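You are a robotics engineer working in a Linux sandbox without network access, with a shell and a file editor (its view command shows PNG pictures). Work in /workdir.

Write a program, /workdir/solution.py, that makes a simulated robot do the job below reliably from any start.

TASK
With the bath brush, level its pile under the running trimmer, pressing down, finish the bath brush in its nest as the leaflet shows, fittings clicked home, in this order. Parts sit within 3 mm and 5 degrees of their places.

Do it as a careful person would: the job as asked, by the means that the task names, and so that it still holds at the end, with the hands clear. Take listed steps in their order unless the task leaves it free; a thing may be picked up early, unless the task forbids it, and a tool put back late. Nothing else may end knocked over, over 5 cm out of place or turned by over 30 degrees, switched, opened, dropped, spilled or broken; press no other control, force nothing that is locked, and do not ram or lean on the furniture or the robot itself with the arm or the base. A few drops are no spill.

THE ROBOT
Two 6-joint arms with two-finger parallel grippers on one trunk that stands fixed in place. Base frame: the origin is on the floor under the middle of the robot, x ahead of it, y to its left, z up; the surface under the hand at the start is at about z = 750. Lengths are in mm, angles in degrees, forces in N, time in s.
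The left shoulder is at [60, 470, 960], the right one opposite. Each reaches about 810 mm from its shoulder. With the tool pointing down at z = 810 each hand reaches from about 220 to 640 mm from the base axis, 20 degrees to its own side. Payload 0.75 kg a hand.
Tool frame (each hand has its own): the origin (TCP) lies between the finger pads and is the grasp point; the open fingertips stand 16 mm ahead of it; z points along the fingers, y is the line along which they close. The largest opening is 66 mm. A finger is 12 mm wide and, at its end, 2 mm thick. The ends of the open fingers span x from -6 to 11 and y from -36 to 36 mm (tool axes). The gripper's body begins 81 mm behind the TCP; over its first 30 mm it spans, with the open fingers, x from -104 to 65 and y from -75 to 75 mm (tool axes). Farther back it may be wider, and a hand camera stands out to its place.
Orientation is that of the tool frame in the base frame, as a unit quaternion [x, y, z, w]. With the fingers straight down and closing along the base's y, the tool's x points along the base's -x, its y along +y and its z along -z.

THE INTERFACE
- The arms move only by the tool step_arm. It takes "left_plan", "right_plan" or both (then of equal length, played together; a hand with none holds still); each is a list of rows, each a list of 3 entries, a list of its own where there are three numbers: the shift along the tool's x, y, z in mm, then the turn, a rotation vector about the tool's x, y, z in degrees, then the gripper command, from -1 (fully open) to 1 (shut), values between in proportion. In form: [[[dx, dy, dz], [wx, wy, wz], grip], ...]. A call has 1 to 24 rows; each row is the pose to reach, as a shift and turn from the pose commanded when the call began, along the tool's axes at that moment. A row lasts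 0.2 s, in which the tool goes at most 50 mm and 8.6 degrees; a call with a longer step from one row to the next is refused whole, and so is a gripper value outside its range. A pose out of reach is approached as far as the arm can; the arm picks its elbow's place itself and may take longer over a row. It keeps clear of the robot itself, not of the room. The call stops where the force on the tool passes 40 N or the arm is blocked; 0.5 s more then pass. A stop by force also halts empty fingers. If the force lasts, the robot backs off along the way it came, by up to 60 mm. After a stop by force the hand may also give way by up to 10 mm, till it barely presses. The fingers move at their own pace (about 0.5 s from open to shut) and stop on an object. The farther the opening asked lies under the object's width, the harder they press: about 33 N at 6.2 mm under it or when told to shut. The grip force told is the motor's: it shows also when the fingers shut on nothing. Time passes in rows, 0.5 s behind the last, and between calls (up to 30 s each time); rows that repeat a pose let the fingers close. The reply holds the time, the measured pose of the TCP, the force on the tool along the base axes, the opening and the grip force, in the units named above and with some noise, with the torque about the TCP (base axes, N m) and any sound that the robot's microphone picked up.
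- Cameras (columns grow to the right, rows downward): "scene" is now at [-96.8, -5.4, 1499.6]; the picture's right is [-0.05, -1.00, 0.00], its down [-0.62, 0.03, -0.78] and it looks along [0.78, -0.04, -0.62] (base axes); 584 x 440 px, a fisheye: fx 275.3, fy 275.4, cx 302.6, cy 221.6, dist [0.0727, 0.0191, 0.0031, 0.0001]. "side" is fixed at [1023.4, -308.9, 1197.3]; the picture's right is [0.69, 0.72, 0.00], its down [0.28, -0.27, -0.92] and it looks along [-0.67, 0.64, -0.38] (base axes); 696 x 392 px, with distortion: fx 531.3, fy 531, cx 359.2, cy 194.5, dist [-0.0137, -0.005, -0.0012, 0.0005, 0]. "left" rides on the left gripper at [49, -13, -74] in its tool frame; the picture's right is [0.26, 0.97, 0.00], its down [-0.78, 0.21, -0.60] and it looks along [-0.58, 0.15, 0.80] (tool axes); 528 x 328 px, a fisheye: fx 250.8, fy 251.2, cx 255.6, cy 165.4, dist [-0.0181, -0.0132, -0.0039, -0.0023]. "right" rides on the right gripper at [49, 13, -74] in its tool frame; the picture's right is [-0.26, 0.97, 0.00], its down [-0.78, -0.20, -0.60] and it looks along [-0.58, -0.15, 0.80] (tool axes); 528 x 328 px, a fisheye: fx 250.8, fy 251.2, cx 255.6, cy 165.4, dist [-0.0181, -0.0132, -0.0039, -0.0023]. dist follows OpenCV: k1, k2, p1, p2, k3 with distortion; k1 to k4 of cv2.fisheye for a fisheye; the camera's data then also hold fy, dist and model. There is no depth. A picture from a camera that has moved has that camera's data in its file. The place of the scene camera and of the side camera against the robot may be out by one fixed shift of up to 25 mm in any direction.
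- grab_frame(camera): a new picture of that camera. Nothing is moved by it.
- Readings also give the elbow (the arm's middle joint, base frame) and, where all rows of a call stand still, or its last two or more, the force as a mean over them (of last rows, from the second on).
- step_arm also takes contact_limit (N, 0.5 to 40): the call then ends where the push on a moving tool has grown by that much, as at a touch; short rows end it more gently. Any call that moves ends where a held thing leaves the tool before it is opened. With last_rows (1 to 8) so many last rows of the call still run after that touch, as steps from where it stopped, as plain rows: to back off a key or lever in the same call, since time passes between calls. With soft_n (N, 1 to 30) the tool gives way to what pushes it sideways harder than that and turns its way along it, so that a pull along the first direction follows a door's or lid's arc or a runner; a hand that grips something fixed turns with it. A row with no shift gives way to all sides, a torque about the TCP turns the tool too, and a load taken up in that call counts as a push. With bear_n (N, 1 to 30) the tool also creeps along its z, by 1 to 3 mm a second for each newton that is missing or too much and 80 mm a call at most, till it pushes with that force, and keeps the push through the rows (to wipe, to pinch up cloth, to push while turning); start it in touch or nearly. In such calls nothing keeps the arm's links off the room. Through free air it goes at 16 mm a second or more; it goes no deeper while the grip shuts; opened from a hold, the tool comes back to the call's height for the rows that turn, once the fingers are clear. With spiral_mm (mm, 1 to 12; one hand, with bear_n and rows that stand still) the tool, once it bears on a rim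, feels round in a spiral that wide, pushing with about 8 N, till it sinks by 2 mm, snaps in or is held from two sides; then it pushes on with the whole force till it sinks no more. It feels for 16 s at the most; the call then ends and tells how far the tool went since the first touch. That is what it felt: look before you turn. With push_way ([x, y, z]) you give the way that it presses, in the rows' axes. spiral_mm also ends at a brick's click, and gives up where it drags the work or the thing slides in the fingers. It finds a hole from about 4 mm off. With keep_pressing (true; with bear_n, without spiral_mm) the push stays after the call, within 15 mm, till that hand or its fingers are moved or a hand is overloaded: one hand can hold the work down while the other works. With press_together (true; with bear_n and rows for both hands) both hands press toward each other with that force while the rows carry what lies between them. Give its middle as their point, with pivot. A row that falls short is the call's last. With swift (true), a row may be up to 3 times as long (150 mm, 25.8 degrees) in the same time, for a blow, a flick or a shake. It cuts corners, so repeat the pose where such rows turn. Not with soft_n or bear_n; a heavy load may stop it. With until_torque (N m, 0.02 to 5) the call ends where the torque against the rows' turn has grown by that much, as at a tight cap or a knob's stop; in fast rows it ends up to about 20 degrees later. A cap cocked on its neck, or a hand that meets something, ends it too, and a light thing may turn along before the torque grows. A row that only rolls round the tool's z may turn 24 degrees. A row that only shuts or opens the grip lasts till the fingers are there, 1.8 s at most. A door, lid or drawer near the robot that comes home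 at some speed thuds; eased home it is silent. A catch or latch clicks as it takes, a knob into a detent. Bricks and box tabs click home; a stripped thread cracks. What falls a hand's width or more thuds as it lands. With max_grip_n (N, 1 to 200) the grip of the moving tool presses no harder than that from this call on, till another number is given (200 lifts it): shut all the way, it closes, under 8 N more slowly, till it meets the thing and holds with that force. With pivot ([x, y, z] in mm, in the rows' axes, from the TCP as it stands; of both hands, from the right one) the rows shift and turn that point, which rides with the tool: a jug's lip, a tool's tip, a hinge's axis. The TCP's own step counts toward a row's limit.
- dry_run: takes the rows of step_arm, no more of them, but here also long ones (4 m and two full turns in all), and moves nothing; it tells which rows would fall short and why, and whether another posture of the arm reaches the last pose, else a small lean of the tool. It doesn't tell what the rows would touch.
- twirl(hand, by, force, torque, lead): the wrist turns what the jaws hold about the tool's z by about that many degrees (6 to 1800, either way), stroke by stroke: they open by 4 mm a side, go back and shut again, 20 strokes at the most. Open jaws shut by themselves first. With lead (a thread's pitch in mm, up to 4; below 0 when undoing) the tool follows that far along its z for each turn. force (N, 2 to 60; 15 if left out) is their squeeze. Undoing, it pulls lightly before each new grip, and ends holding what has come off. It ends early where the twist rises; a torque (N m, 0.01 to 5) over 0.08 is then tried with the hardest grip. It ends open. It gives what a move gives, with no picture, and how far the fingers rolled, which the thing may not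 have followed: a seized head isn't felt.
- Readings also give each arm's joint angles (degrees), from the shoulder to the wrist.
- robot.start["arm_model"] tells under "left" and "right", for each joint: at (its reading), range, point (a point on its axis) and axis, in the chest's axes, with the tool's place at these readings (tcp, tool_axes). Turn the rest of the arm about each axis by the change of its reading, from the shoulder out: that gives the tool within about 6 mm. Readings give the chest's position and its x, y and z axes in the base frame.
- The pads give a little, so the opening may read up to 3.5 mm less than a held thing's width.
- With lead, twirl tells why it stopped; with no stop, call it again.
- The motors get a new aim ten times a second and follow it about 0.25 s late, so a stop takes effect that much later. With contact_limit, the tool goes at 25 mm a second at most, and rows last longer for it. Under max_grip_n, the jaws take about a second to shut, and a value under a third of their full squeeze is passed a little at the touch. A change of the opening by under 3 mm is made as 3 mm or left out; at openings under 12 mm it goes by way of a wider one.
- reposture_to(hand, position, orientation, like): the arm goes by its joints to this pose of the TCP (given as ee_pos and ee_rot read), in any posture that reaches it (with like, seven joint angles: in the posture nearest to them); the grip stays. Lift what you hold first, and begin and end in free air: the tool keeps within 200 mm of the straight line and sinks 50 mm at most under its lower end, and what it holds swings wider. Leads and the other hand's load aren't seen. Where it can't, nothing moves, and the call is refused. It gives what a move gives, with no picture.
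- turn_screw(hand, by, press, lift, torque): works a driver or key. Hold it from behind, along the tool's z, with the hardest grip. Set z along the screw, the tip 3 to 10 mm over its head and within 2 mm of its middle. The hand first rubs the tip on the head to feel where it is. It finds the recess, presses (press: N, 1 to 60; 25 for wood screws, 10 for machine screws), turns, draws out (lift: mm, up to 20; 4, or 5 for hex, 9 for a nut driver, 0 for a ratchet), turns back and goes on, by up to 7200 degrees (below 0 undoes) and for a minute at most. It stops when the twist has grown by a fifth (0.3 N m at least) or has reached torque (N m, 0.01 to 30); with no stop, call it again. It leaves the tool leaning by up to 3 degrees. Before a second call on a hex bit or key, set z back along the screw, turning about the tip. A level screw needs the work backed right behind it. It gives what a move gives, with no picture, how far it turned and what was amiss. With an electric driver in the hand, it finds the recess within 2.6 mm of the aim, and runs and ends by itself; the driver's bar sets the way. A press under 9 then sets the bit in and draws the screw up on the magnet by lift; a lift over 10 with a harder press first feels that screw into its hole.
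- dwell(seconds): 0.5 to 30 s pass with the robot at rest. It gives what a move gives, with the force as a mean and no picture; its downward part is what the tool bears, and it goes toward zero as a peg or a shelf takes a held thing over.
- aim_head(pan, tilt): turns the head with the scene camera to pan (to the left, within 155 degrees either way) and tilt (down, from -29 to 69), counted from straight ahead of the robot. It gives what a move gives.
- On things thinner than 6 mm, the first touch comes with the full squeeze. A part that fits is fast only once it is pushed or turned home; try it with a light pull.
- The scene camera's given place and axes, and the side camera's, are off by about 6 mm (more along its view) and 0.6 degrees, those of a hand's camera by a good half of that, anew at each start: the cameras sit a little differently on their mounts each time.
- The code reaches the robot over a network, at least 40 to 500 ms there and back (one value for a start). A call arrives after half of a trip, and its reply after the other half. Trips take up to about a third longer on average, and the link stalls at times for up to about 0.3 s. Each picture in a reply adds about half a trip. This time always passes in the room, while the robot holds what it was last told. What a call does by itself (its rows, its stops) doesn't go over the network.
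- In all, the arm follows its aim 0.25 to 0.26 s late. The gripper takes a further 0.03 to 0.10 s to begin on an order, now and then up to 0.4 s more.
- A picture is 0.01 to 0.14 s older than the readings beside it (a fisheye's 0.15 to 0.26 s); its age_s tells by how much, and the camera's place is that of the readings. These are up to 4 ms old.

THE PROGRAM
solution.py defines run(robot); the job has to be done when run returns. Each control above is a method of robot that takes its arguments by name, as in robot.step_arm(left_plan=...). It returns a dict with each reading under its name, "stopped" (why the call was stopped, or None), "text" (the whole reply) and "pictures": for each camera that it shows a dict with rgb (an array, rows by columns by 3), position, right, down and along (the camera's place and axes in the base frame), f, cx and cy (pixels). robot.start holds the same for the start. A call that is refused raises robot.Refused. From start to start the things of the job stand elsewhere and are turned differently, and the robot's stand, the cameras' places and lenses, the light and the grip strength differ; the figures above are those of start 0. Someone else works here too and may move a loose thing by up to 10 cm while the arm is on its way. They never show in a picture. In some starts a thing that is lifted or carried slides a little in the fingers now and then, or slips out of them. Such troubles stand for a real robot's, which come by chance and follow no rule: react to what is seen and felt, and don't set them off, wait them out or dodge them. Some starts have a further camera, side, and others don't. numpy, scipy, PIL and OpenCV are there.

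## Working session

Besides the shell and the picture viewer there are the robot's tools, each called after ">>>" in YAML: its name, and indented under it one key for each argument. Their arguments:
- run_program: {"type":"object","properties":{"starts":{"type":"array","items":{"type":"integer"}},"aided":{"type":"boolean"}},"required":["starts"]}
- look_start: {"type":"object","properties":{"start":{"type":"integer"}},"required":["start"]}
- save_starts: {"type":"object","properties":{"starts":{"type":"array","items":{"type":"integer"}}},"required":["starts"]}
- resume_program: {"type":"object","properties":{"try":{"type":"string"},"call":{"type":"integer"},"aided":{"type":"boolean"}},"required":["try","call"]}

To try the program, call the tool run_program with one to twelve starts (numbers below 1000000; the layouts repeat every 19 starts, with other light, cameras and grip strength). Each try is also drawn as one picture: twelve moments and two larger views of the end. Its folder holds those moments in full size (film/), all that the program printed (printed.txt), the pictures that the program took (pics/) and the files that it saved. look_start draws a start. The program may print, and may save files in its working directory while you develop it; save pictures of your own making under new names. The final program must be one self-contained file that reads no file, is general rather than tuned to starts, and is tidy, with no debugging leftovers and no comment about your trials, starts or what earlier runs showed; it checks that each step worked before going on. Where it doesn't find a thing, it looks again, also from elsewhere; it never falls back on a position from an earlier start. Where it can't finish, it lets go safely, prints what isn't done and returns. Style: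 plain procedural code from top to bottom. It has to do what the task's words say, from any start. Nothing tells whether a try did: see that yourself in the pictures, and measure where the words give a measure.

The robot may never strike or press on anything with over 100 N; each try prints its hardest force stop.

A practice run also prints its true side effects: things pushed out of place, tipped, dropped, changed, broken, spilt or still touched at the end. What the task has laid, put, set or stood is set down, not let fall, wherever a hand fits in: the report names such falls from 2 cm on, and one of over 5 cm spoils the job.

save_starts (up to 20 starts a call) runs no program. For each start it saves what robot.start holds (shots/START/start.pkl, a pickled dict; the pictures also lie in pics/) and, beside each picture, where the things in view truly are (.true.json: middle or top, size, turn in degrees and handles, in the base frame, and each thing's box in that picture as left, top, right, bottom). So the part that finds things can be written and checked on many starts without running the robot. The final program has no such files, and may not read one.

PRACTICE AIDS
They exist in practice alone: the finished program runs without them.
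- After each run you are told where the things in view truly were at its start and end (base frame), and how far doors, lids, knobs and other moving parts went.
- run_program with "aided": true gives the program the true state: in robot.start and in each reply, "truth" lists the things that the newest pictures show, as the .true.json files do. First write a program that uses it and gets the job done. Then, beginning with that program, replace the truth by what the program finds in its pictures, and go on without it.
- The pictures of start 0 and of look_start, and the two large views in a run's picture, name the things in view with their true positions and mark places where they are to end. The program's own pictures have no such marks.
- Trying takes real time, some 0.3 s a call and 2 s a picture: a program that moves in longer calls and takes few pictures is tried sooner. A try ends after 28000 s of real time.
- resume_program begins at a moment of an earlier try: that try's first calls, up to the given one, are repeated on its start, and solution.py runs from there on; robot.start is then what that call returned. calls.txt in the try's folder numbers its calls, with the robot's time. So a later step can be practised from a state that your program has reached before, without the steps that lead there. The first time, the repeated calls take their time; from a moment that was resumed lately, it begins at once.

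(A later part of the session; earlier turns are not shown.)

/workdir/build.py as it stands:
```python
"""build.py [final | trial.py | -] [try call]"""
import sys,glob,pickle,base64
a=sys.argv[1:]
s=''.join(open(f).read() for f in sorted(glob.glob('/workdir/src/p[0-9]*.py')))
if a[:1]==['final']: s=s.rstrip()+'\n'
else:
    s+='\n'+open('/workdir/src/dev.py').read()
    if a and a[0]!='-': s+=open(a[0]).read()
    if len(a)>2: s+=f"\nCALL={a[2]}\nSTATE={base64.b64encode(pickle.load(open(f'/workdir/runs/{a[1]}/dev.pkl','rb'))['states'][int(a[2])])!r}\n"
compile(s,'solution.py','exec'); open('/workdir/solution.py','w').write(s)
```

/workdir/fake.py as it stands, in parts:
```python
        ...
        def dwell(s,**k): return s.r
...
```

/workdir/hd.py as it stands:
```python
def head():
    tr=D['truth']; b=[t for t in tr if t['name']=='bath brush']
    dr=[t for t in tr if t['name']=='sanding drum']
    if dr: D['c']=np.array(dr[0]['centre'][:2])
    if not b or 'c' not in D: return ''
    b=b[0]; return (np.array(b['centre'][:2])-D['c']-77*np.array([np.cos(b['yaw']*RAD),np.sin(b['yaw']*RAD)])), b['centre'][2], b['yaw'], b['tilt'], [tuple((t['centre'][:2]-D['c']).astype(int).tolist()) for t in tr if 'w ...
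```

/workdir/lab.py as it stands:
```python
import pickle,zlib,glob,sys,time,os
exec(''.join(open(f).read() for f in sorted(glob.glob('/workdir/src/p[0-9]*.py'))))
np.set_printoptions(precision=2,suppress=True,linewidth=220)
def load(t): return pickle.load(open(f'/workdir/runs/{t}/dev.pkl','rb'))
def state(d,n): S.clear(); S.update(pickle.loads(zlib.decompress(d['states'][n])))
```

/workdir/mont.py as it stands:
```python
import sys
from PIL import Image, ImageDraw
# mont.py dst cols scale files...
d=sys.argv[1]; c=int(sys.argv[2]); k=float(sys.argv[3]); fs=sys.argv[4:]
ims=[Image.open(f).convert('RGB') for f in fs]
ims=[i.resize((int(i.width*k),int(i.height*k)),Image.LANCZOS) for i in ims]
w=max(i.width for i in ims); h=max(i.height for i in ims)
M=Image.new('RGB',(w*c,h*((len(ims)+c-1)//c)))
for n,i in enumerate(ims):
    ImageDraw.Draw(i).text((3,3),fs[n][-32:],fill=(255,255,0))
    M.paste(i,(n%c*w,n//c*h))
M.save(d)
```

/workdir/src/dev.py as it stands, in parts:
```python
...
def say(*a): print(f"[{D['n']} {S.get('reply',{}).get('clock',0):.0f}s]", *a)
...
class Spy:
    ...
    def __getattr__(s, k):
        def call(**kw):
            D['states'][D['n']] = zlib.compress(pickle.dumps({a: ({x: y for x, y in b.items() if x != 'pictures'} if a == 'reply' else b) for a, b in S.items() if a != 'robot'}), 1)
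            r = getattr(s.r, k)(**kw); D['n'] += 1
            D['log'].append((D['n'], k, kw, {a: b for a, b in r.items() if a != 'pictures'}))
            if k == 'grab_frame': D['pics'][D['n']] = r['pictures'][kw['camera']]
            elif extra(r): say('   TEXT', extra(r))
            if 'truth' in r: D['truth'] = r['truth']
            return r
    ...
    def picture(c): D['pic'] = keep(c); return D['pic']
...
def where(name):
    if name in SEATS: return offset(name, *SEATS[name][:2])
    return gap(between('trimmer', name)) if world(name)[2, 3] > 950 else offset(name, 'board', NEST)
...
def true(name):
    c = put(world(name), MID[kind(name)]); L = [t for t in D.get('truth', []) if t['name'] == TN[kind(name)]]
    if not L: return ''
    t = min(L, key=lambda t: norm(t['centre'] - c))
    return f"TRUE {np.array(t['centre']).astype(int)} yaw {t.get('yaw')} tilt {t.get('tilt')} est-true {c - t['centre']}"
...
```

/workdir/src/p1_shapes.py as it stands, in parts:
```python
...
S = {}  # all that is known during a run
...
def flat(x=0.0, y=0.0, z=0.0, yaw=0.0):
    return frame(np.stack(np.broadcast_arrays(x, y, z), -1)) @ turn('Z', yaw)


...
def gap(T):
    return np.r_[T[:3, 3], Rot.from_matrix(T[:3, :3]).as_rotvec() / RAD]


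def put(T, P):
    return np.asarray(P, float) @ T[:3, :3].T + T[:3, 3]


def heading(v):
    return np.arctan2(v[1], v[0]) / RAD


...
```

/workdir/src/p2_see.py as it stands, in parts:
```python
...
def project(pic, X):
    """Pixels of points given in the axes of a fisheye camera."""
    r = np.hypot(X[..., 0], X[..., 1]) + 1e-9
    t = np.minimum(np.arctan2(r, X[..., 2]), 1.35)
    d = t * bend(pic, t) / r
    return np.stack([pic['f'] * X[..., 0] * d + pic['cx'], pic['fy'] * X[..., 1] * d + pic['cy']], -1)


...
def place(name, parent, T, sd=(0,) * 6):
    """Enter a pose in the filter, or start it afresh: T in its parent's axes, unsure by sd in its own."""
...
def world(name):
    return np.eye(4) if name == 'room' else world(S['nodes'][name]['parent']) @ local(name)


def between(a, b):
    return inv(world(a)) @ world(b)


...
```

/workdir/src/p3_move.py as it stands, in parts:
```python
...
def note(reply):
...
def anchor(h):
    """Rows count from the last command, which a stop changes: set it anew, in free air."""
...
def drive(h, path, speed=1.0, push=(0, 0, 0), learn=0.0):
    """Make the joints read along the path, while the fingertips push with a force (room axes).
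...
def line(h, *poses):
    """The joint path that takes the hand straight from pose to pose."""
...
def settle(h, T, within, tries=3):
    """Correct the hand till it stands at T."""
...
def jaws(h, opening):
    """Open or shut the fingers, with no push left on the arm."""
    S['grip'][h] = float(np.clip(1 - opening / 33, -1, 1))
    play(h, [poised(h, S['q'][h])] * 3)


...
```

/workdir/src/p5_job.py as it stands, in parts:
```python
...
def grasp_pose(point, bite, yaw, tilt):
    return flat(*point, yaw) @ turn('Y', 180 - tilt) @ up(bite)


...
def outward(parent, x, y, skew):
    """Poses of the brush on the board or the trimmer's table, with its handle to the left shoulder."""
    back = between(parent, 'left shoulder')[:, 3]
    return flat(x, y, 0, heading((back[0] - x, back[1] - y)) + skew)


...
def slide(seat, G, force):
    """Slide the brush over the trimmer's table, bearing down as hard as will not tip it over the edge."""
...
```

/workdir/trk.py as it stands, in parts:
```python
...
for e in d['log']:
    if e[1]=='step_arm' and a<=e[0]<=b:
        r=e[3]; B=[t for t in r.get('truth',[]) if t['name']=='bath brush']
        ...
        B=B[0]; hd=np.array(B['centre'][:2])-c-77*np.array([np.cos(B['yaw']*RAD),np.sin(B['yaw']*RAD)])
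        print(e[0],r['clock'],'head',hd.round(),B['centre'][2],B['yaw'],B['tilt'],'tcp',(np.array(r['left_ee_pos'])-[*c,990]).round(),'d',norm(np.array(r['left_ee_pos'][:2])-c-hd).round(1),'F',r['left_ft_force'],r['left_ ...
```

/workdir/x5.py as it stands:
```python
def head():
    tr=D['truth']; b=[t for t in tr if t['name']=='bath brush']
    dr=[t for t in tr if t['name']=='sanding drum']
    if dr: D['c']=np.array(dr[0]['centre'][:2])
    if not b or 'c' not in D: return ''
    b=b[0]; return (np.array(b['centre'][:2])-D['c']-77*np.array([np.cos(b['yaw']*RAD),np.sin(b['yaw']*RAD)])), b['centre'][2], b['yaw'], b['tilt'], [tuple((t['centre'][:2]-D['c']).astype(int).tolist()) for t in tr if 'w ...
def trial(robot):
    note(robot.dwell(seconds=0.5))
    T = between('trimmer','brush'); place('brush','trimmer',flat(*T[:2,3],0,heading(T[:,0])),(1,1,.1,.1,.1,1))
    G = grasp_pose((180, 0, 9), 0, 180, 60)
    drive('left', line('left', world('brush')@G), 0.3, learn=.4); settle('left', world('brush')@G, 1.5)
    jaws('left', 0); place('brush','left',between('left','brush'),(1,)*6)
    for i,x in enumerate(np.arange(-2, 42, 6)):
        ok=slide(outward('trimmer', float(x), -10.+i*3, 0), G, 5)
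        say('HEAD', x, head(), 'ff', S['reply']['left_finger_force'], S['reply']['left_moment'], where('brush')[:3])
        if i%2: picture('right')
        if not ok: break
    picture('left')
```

```bash
cd /workdir && grep -v '^ *$' runs/023_start2/printed.txt | grep -v '> slide' | cut -c1-200 | tail -40
```

```text
[96 149s]    TEXT stopped in row 17 (left hand): the force on the tool passed its limit at 40 N (the readings are from after the stop); the commanded pose is now the measured one
[96 153s] drive l [719 120 995] miss [-3.8 -0.6 -6.7] F [-12   5   2] w 44.1 q [28 49 42 -1 32  2]
[97 153s]    TEXT stopped in row 4 (left hand): the force on the tool passed its limit at 40 N (the readings are from after the stop); the commanded pose is now the measured one
[97 154s] drive l [718 119 995] miss [-4.2 -0.8 -6.5] F [-12   6   1] w 44.5 q [28 49 42 -1 33  2]
[98 156s] jaws (0,) {} 33.8 30.6 moved [1.2 2.3 0.6]
[99 156s]    TEXT stopped in row 5 (left hand): the force on the tool passed its limit at 40 N (the readings are from after the stop); the commanded pose is now the measured one
[99 157s] drive l [720 122 995] miss [-5.3  0.8 -6.4] F [-13   6   1] w 33.8 q [28 49 41  0 34  2] push [ 1.3 -0.1 -5. ]
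[99 157s] HEAD -2 (array([ -9.7, -17.3]), 1013.0, 151.0, 1, [(-39, 72)]) ff 30.1 [-0.37, -1.27, 0.72] [ -4.4 -10.6  -1.8]
```

```bash
cd /workdir && ls runs/023_start2/film runs/023_start2/pics | tr '\n' ' '; python mont.py /tmp/m.jpg 2 1.6 $(ls runs/023_start2/film/* | tail -3) $(ls runs/023_start2/pics/*left*.png | tail -1)
```

```text
runs/023_start2/film: 00_134s.png 01_134s.png 02_142s.png 03_142s.png 04_142s.png 05_142s.png 06_153s.png 07_153s.png 08_153s.png 09_153s.png 10_158s.png 11_158s.png  runs/023_start2/pics: 125_left.json 125_left.png 
```

View /tmp/m.jpg

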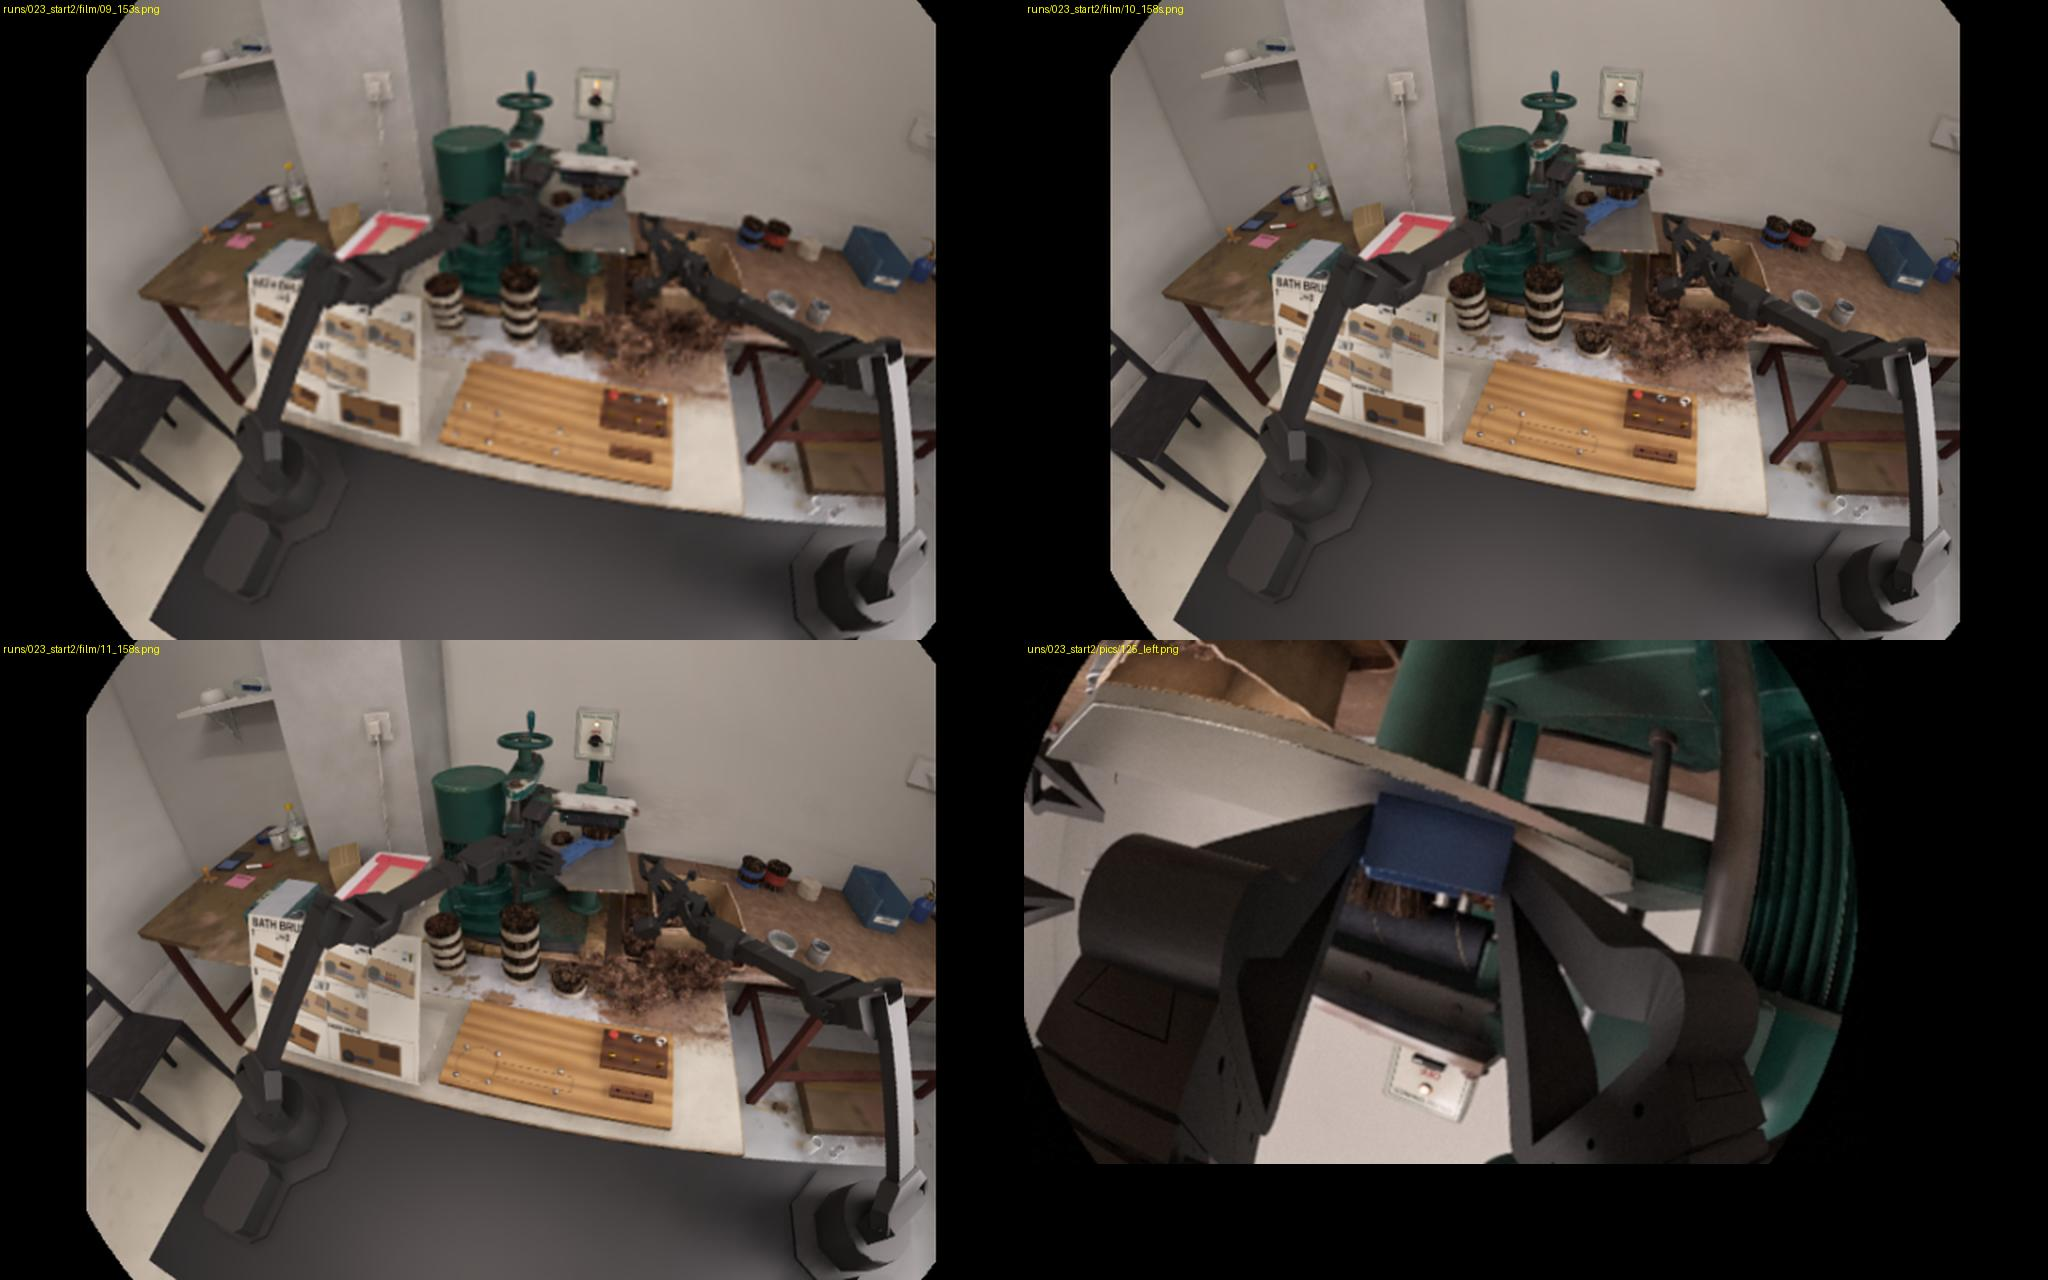

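```bash
cd /workdir && python - <<'E'
exec(open('lab.py').read())
d=load('023_start2'); n=max(d['states']); state(d,n)
for e in d['log'][-1:]:
    for t in e[3]['truth']:
        if t['centre'][2]>950 or 'trimm' in t['name']: print(t)
for e in d['log']:
    if e[1]=='step_arm': print(e[0],e[3]['left_ft_force'],e[3]['left_moment'],e[3]['left_joint angles'])
print(gap(between('trimmer','left')), world('trimmer')[:3,3], heading(world('trimmer')[:,0]))
for p in ([722,213,1052],[722,185,1052],[722,241,1052],[722,213,1080],[722,213,1024]): print(put(inv(world('left')),p))
print(put(between('trimmer','left'),[[47,-14,-97],[0,-75,-95],[0,75,-95],[-104,0,-110]]))
import json,glob
for f in sorted(glob.glob('shots/*/pics/*.true.json')):
    j=json.load(open(f)); L=j if isinstance(j,list) else j.get('things')
    w=[t for t in L if 'clamp' in t['name']]
    if w: print(f,w); break
E
```

```text
{'name': 'bath brush', 'centre': [808.0, 77.0, 1013.0], 'size': [238.0, 84.0, 46.0], 'yaw': 151.0, 'tilt': 1, 'foot_top_z': [990.0, 1037.0]}
{'name': 'clamp screw', 'centre': [722.0, 213.0, 1052.0], 'handles': [[713.0, 211.0, 1052.0]], 'moves': 'turns', 'axis': [-0.98, -0.2, 0.0], 'pivot': [713.0, 211.0, 1052.0], 'now': 180.0, 'shut_open': [0.0, 180.0]}
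{'name': 'dark fibre wad', 'centre': [846.0, 129.0, 1000.0], 'corners': [[873.0, 119.0, 1003.0], [832.0, 152.0, 994.0], [815.0, 133.0, 1001.0], [856.0, 102.0, 997.0]], 'top_z': 1015.0}
{'name': 'trimmer head', 'centre': [893.0, 151.0, 1062.0], 'moves': 'slides', 'axis': [0.0, 0.0, 1.0], 'now': -0.0, 'shut_open': [-6.0, 10.0]}
{'name': 'sanding drum', 'centre': [885.0, 57.0, 1044.0], 'moves': 'turns', 'axis': [-0.03, 1.0, 0.0], 'pivot': [885.0, 57.0, 1044.0], 'now': 475123.3, 'shut_open': [0.0, 360.0]}
96 [-12.1, 5.0, 1.8] [-0.19, -1.54, 1.29] [27.8, 48.6, 0.0, 42.2, -0.8, 32.1, 1.9]
97 [-12.2, 5.8, 1.4] [-0.21, -1.37, 1.06] [27.8, 48.7, 0.0, 41.8, -0.6, 32.7, 2.1]
98 [-5.8, 3.6, -2.5] [-0.56, -0.71, 0.28] [27.6, 48.7, 0.0, 41.6, -0.6, 33.0, 2.3]
99 [-13.2, 6.0, 0.8] [-0.37, -1.27, 0.72] [27.6, 49.1, 0.0, 40.8, -0.6, 33.9, 2.3]
[-164.78   78.07    2.62   28.85  119.45  -18.52] [886.18  47.79 992.38] 1.3275720696292526
[-29.47  80.71 -64.34]
[-35.6   55.73 -53.26]
[-23.34 105.68 -75.42]
[-53.22  79.96 -79.16]
[ -5.73  81.46 -49.52]
[[-265.69  116.66   14.46]
 [-270.49   51.48   55.23]
 [-199.71  183.64   50.43]
 [-196.39  100.32  148.98]]
```

```bash
cd /workdir && (cat hd.py; cat <<'E'
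def trial(robot):
    global play
    note(robot.dwell(seconds=0.5))
    T = between('trimmer','brush'); place('brush','trimmer',flat(*T[:2,3],0,heading(T[:,0])),(1,1,.1,.1,.1,1))
    G = grasp_pose((172, 0, 11), 0, 180, 74)
    drive('left', line('left', world('brush')@G), 0.3, learn=.4); settle('left', world('brush')@G, 1.5)
    jaws('left', 0); place('brush','left',between('left','brush'),(1,)*6)
    p0 = play; lim = [6]
    def play(h, c, **o): return p0(h, c, contact_limit=lim[0])
    x=-2
    for i in range(14):
        ok=slide(outward('trimmer', float(x), -14., 0), G, 5)
        say('HEAD', x, lim, head(), 'ff', S['reply']['left_finger_force'], S['reply']['left_moment'], where('brush')[:3])
        if ok: x+=6
        else: lim[0]=min(lim[0]+6,40); anchor('left')
        if x>35: break
    picture('right')
E
) > x5.py; python build.py x5.py 022_start2 94
```

```text
(no output)
```

>>> resume_program:
  try: "022_start2"
  call: 94
  aided: true

```text
start 2: the program ran to its end; ended at 197 s after 29 calls; force stops 4, the hardest at 40 N; side effects: bath brush is still touched; trimmer clamp is still touched; picture: runs/024_start2/film.png
truly, at the start (base frame, mm): bath brush middle [417.0, 127.0, 789.0], turned -91.0 degrees; work board middle [363.0, 40.0, 762.0], turned -91.0 degrees; wooden grip middle [304.0, -104.0, 771.0], turned -91.0 degrees; brass rivet middle [375.0, -55.0, 780.0], turned -91.0 degrees; brass rivet middle [374.0, -105.0, 780.0], turned -91.0 degrees; brass rivet middle [373.0, -155.0, 780.0], turned -91.0 degrees; red thumb pad middle [430.0, -57.0, 776.0], turned -91.0 degrees; steel eyelet middle [429.0, -106.0, 777.0], turned -91.0 degrees; white hanging loop middle [428.0, -157.0, 784.0], turned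 -91.0 degrees; rough brush middle [596.0, 181.0, 911.0], turned 60.0 degrees; rough brush middle [594.0, 180.0, 865.0], turned 10.0 degrees; rough brush middle [592.0, 179.0, 819.0], turned -40.0 degrees; rough brush middle [575.0, 57.0, 773.0], turned 8.0 degrees; rough brush middle [589.0, 178.0, 773.0], turned -90.0 degrees; fibre wad middle [543.0, -63.0, 754.0]; fibre wad middle [581.0, -22.0, 755.0]
truly, at the end (base frame, mm): bath brush middle [838.0, 76.0, 1014.0], turned 154.0 degrees; work board middle [363.0, 40.0, 762.0], turned -91.0 degrees; wooden grip middle [304.0, -104.0, 771.0], turned -91.0 degrees; brass rivet middle [375.0, -55.0, 780.0], turned -91.0 degrees; brass rivet middle [374.0, -105.0, 780.0], turned -91.0 degrees; brass rivet middle [373.0, -155.0, 780.0], turned -91.0 degrees; red thumb pad middle [430.0, -57.0, 776.0], turned -91.0 degrees; steel eyelet middle [429.0, -106.0, 777.0], turned -91.0 degrees; white hanging loop middle [428.0, -157.0, 784.0], turned -91.0 degrees; dark fibre wad middle [846.0, 129.0, 1000.0]; clamp screw middle [722.0, 213.0, 1052.0], turned to 180.0 degrees (shut 0.0, open 180.0); sanding drum middle [885.0, 57.0, 1044.0], turned to 589804.4 degrees (shut 0.0, open 360.0); trimmer head middle [893.0, 151.0, 1062.0], slid to -0.0 (shut -6.0, open 10.0); rough brush middle [596.0, 181.0, 911.0], turned 60.0 degrees; rough brush middle [594.0, 180.0, 865.0], turned 10.0 degrees; dark fibre wad middle [958.0, 0.0, 1001.0]
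truly, parts that move: clamp screw turns from 0 (shut) to 180 (open) degrees: 180 at the start, 180 to 180 on the way, 180 at the end; trimmer head slides from -6 (shut) to 10 (open) mm: -0 at the start, -0 to -0 on the way, -0 at the end; sanding drum turns from 0 (shut) to 360 (open) degrees: 446554 at the start, 446554 to 589804 on the way, 589804 at the end
```

```bash
cd /workdir && grep -v '^ *$' runs/024_start2/printed.txt | grep -v '> slide' | cut -c1-190 | tail -46
```

```text
[96 151s] drive l [ 730  116 1006] miss [ 0.1 -0.4  2.9] F [-13   9   0] w 44.5 q [28 46 55 -2  7  2]
[97 153s] drive l [ 728  115 1002] miss [-1.3 -1.  -1.7] F [-4  0  1] w 44.5 q [28 46 56  0  6  0]
[98 154s] drive l [ 730  116 1005] miss [ 0.  -0.9  1.3] F [-9  5  0] w 44.5 q [28 46 55  0  7  0]
[99 155s] drive l [ 729  115 1003] miss [-0.8 -1.1 -0.4] F [ 5 -4  0] w 44.5 q [28 46 55  1  6 -1]
[100 157s] jaws (0,) {} 33.4 31.4 moved [ 0.  -0.2  0.2]
[101 157s]    TEXT stopped in row 1 (left hand): the force on the tool changed by as much as was asked; the commanded pose now lies on the row's line, as far along as the tool got
[101 158s] drive l [ 729  115 1003] miss [-3.7  1.3 -0.6] F [-7  4 -1] w 33.8 q [28 46 55  1  7 -1] push [ 1.1 -0.4 -5. ]
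[101 158s] HEAD -2 [6] (array([ -7.7, -20.3]), 1013.0, 151.0, 0, [(-39, 72)]) ff 31.0 [-0.22, -0.24, -0.08] [ -4.6 -10.7  -0.9]
[103 159s]    TEXT stopped in row 2 (left hand): the force on the tool changed by as much as was asked; the commanded pose now lies on the row's line, as far along as the tool got
[103 161s] drive l [ 729  115 1003] miss [-3.   1.3 -0.5] F [ 3 -2  0] w 33.8 q [28 46 55  1  7 -1] push [ 1.1 -0.3 -5. ]
[103 161s] HEAD -2 [12] (array([ -6. , -18.1]), 1013.0, 152.0, 0, [(-39, 72)]) ff 30.9 [0.12, 0.13, -0.01] [ -3.7 -10.6  -0.3]
[105 162s]    TEXT stopped in row 4 (left hand): the force on the tool passed its limit at 40 N (the readings are from after the stop); the commanded pose is now the measured one
[105 164s] drive l [ 729  110 1003] miss [-3.8 -3.6 -0.2] F [ 2 -3  0] w 33.8 q [28 47 54 -2  7  2] push [ 1.  -0.4 -5. ]
[105 164s] HEAD -2 [18] (array([ -9.3, -29.5]), 1013.0, 150.0, 0, [(-39, 72)]) ff 30.6 [0.09, -0.03, -0.05] [ -5.  -16.   -0.2]
[107 167s] drive l [ 736  120 1003] miss [ 3.4  6.1 -0.2] F [-12   5   4] w 33.8 q [27 47 53 -2  7  1] push [ 0.9  1.  -5. ]
[107 167s] HEAD -2 [24] (array([ -0.7, -15.3]), 1013.0, 151.0, 0, [(-39, 72)]) ff 30.7 [-0.25, -0.12, -0.13] [ 3.7 -4.2 -0.1]
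[108 170s] drive l [ 735  108 1001] miss [-3.6 -5.8 -2.1] F [-13   7   3] w 33.8 q [28 49 50 -3 10  3] push [ 0.5 -1.3 -5. ]
[108 170s] HEAD 4 [24] (array([-10.3, -27.5]), 1013.0, 150.0, 0, [(-39, 72)]) ff 31.5 [0.0, -0.05, 0.02] [  1.1 -18.1  -4. ]
[109 173s] drive l [ 744  115 1001] miss [ 0.2  1.6 -2.1] F [-13   3   3] w 33.8 q [27 50 47 -1 11  1] push [ 1.3  0.8 -5. ]
[109 173s] HEAD 10 [24] (array([  1.3, -17.3]), 1013.0, 151.0, 0, [(-39, 72)]) ff 31.1 [-0.09, -0.08, -0.02] [11.7 -9.7 -3.5]
[110 176s] drive l [ 749  114 1001] miss [-0.5  1.  -2.4] F [-14   6   3] w 33.8 q [27 52 44  0 12  0] push [ 1.3 -0.4 -5. ]
[110 176s] HEAD 16 [24] (array([  7. , -16.1]), 1013.0, 152.0, 0, [(-39, 72)]) ff 31.0 [-0.12, -0.06, -0.01] [ 16.6 -10.8  -4.1]
[111 178s] drive l [ 753  112 1001] miss [-2.  -0.6 -2.7] F [-26  12   1] w 33.8 q [27 54 41  0 15  1] push [ 1.3 -0.3 -5. ]
[111 178s] HEAD 22 [24] (array([ 12. , -17.1]), 1013.0, 152.0, 1, [(-39, 72), (66, -53)]) ff 30.7 [-0.69, -1.1, 0.92] [ 21.2 -12.1  -5.4]
[112 178s]    TEXT stopped in row 5 (left hand): the force on the tool changed by as much as was asked; the commanded pose now lies on the row's line, as far along as the tool got
[112 179s] drive l [ 756  111 1001] miss [-5.3 -1.3 -2.6] F [-9  3 -1] w 33.8 q [27 55 38  0 16  2] push [ 1.4  0.1 -5. ]
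[112 179s] HEAD 28 [24] (array([ 14.6, -16. ]), 1014.0, 153.0, 1, [(-39, 72), (68, -54)]) ff 31.4 [-0.23, -0.5, 0.29] [ 23.9 -12.4  -5.6]
[114 180s]    TEXT stopped in row 4 (left hand): the force on the tool changed by as much as was asked; the commanded pose now lies on the row's line, as far along as the tool got
[114 183s] drive l [ 757  111 1001] miss [-4.  -1.8 -2.5] F [-4  2  1] w 33.8 q [27 55 37  0 16  2] push [ 1.3  0.4 -5. ]
[114 183s] HEAD 28 [30] (array([ 16.6, -16. ]), 1014.0, 153.0, 1, [(-39, 72), (69, -55)]) ff 31.2 [-0.21, -0.46, 0.29] [ 25.4 -12.9  -4.9]
[116 184s]    TEXT stopped in row 5 (left hand): the force on the tool passed its limit at 40 N (the readings are from after the stop); the commanded pose is now the measured one
[116 187s] drive l [ 758  110 1001] miss [-2.8 -2.3 -2.3] F [-2  0 -1] w 33.8 q [27 56 37 -1 16  3] push [ 1.1  0.6 -5. ]
[116 187s] HEAD 28 [36] (array([ 18.6, -16. ]), 1014.0, 153.0, 2, [(-39, 72), (70, -55)]) ff 30.8 [-0.15, -0.28, 0.29] [ 26.7 -13.1  -4. ]
[118 191s] drive l [ 759  110 1000] miss [-2.4 -2.  -3.3] F [-30  11  -1] w 33.8 q [27 56 36  0 16  2] push [ 1.   0.7 -5. ]
[118 191s] HEAD 28 [40] (array([ 17.6, -16. ]), 1013.0, 153.0, 1, [(-39, 72), (70, -55)]) ff 30.9 [-1.93, -2.18, 1.65] [ 27.  -13.   -5.2]
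[119 191s]    TEXT stopped in row 4 (left hand): the force on the tool passed its limit at 40 N (the readings are from after the stop); the commanded pose is now the measured one
[119 192s] drive l [ 760  110 1001] miss [-6.5 -2.2 -3. ] F [ 1 -1  1] w 33.8 q [27 57 34  0 17  3] push [ 1.4  0.3 -5. ]
[119 192s] HEAD 34 [40] (array([ 21.2, -14.8]), 1014.0, 154.0, 1, [(-39, 72), (72, -56)]) ff 31.4 [-0.15, -0.15, 0.23] [ 28.9 -13.1  -5.7]
[121 193s]    TEXT stopped in row 4 (left hand): the force on the tool passed its limit at 40 N (the readings are from after the stop); the commanded pose is now the measured one
[121 196s] drive l [ 761  109 1001] miss [-5.5 -2.9 -2.9] F [-7  2 -1] w 33.8 q [27 57 33  0 18  3] push [ 1.3  0.5 -5. ]
[121 196s] HEAD 34 [40] (array([ 22.2, -14.8]), 1014.0, 154.0, 2, [(-39, 72), (73, -56)]) ff 30.9 [-0.48, -1.11, 0.53] [ 29.9 -13.6  -5.8]
```

```bash
cd /workdir && ls shots/*/pics/*side.png | tr '\n' ' '; python - <<'E'
import json,glob,cv2,numpy as np
ims=[]
for f in sorted(glob.glob('/workdir/shots/*/pics/*side.true.json')):
    j=json.load(open(f)); L=j if isinstance(j,list) else j.get('things')
    w=[t for t in L if 'drum' in t['name'] or 'trimmer head' in t['name']]
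    c=json.load(open(f.replace('.true','')))
    print(f.split('/')[3],[(t['name'],t.get('box')) for t in w], c.get('position'))
E
```

```text
shots/0/pics/000_side.png shots/1/pics/000_side.png shots/10/pics/000_side.png shots/11/pics/000_side.png shots/12/pics/000_side.png shots/13/pics/000_side.png shots/14/pics/000_side.png shots/15/pics/000_side.png shots/16/pics/000_side.png shots/17/pics/000_side.png shots/18/pics/000_side.png shots/2/pics/000_side.png shots/3/pics/000_side.png shots/4/pics/000_side.png shots/5/pics/000_side.png shots/6/pics/000_side.png shots/7/pics/000_side.png shots/8/pics/000_side.png shots/9/pics/000_side.png 0 [] [1023.4, -308.9, 1197.3]
1 [] [819.0, -458.8, 1238.9]
10 [] [1034.4, -427.4, 1278.9]
11 [] [-82.1, 1092.5, 1135.6]
12 [] [515.3, -603.1, 1224.9]
13 [] [479.9, -491.6, 1243.7]
14 [] [-328.6, 782.1, 1234.2]
15 [] [806.7, -418.3, 1191.5]
16 [] [664.8, -567.7, 1068.6]
17 [] [800.6, -545.0, 1203.6]
18 [] [1077.1, -253.5, 1296.3]
2 [] [1133.4, -690.0, 1407.2]
3 [] [728.6, 1066.3, 1159.0]
4 [] [968.6, -392.0, 1154.7]
5 [] [-205.8, -570.4, 1260.6]
6 [] [842.1, 1026.5, 1169.4]
7 [] [1061.6, -392.1, 1221.7]
8 [] [794.8, 1054.9, 1060.7]
9 [] [945.7, -271.6, 1289.3]
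```

View /workdir/start0/pics/000_side.png

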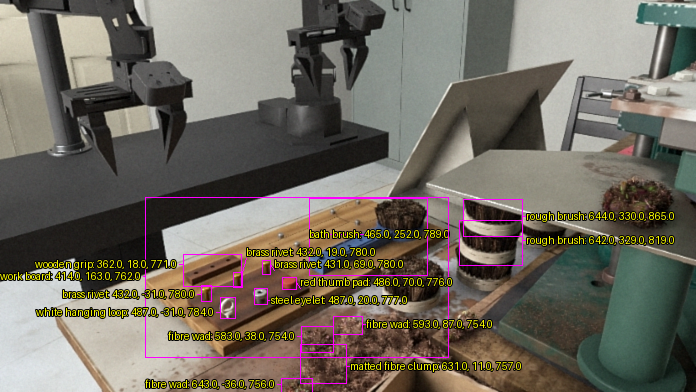

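```bash
cd /workdir && python mont.py /tmp/m.jpg 3 0.95 shots/{2,7,4,10,5,14}/pics/000_side.png
```

```text
(no output)
```

View /tmp/m.jpg

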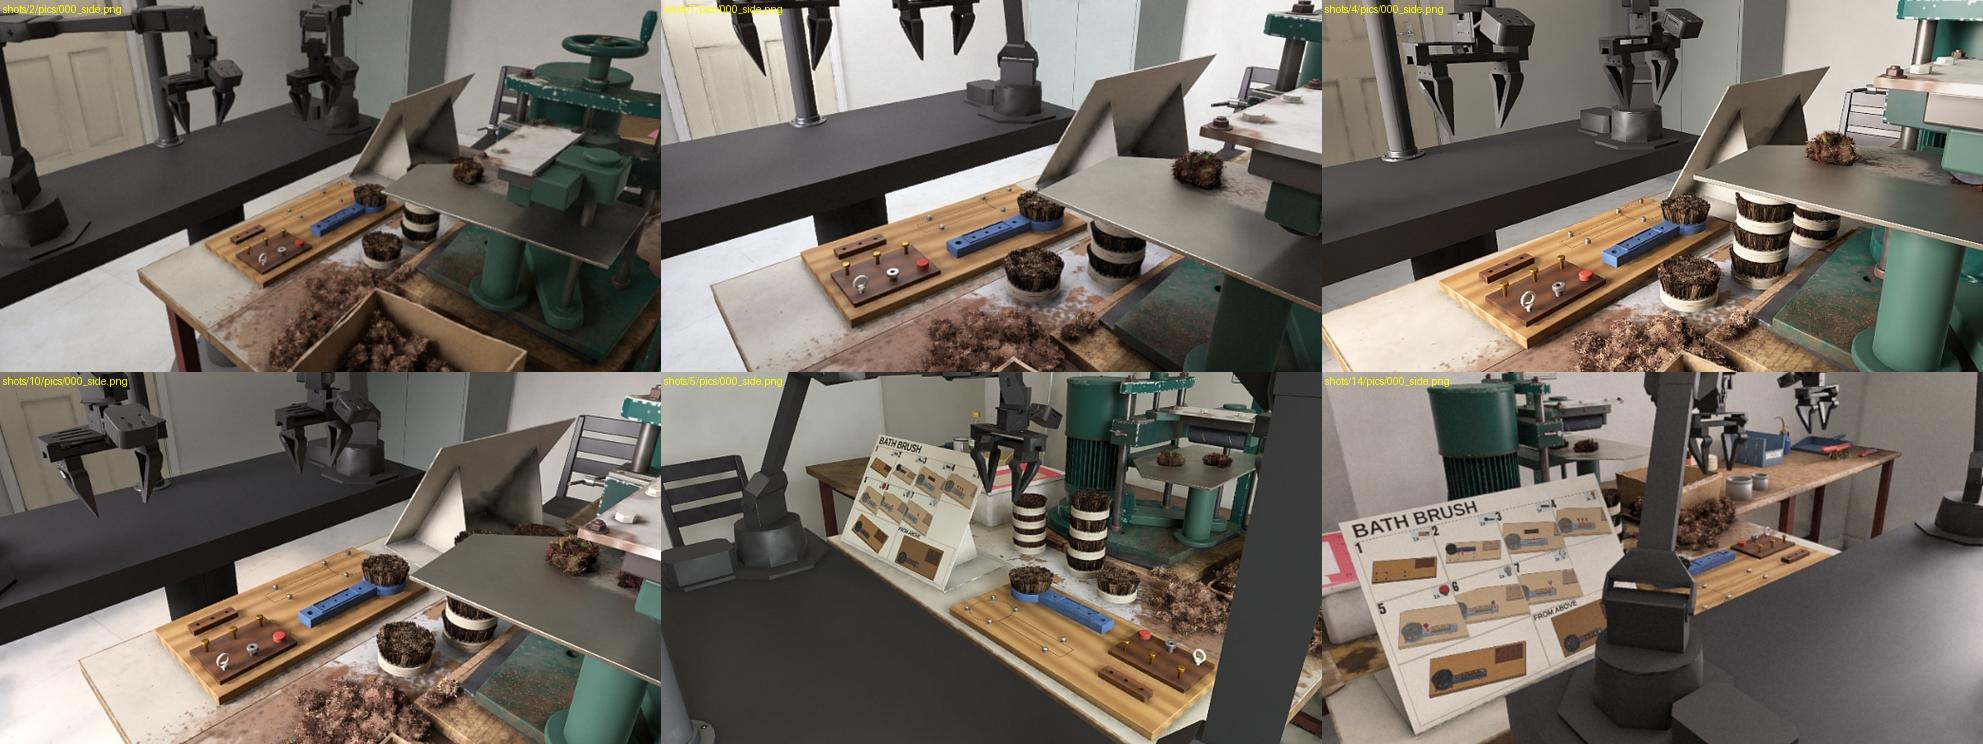

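```bash
cd /workdir && python - <<'E'
import cv2,numpy as np,pickle
from PIL import Image
a=np.array(Image.open('shots/2/pics/000_side.png').convert('RGB'))[90:290,470:696]
a=cv2.resize(a,None,fx=4,fy=4,interpolation=cv2.INTER_CUBIC)
d=pickle.load(open('runs/024_start2/dev.pkl','rb')); p=d['pics'][max(d['pics'])]
ang=np.degrees(np.arctan2(p['right'][2],-p['down'][2]))
M=cv2.getRotationMatrix2D((250,75),ang,6); M[:,2]+=np.array([500,400])-(250,75)
b=cv2.warpAffine(np.array(p['rgb']),M,(1000,800),flags=cv2.INTER_CUBIC)
im=np.hstack([a,b]); im=(255*(im/255.)**0.65).astype(np.uint8)
Image.fromarray(im).save('/tmp/m.jpg',quality=90)
E
```

```text
(no output)
```

View /tmp/m.jpg

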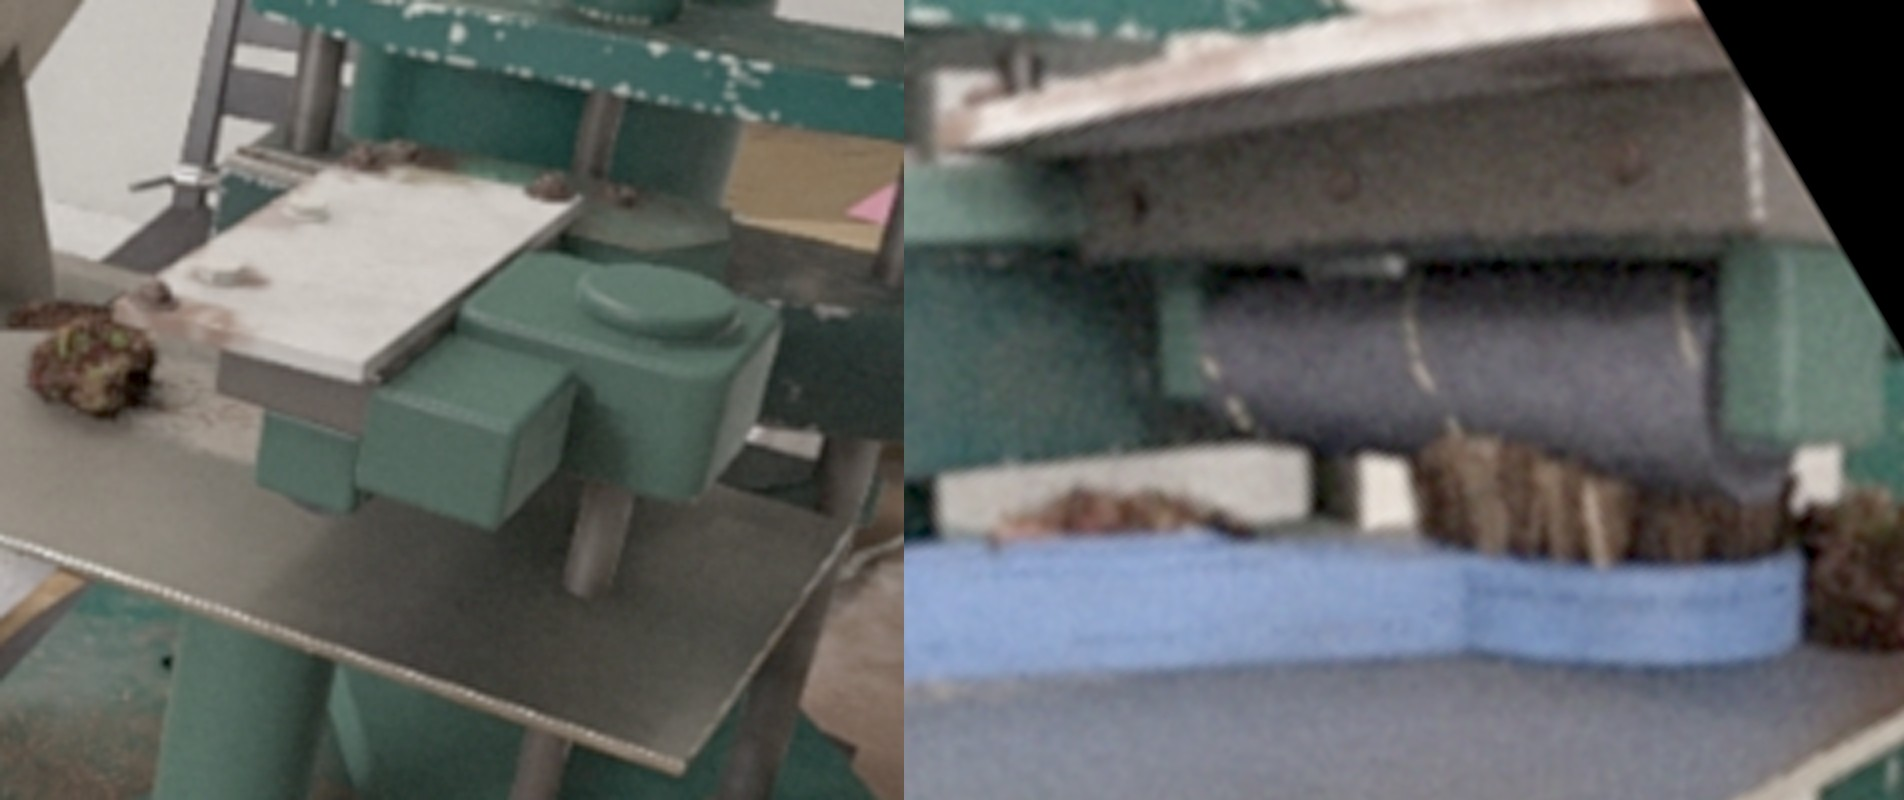

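```bash
cd /workdir && cat > tb.py <<'E'
exec(open('lab.py').read())
from PIL import Image
P=np.array([[-172,159,62.],[-172,129,62],[-172,189,62],[-140,165,62]])
ims=[];meta=[]
for run in ('020_start2','020_start5','020_start9','019_start9','018_start9'):
    d=load(run)
    for n,p in d['pics'].items():
        cam=next(e for e in d['log'] if e[0]==n and e[1]=='grab_frame')[2]['camera']
        if n not in d['states']: continue
        state(d,n)
        if 'trimmer' not in S['nodes']: continue
        p=dict(p,camera=cam+' camera'); p['dist']=[float(k) for k in p['dist']]
        T=between(cam+' camera','trimmer'); X=put(T,P); uv=project(p,X)
        if X[0,2]>0.55*norm(X[0]) and (uv[0]>8).all() and (uv[0]<(520,320)).all() and norm(X[0])<520:
            k=norm(X[0])/250*2.2; M=np.array([[k,0,150-k*uv[0,0]],[0,k,150-k*uv[0,1]]])
            im=cv2.warpAffine(np.array(p['rgb']),M,(300,300),flags=cv2.INTER_CUBIC); im=(255*(im/255.)**0.7).astype(np.uint8)
            for u,c in zip(uv,((255,0,0),(0,255,0),(0,0,255),(255,255,0))): cv2.circle(im,tuple((M@[*u,1]).astype(int)),2,c,-1)
            cv2.putText(im,f'{len(ims)} {run[:3]}{run[-1]} {n}',(2,12),0,.45,(255,255,0)); ims.append(im); meta.append((p,T,M))
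print(len(ims)); pickle.dump(meta,open('/tmp/tb.pkl','wb'))
while len(ims)%6: ims.append(ims[0]*0)
Image.fromarray(np.vstack([np.hstack(ims[i:i+6]) for i in range(0,len(ims),6)])).save('/tmp/m.jpg',quality=90)
E
python tb.py
```

```text
40
```

View /tmp/m.jpg

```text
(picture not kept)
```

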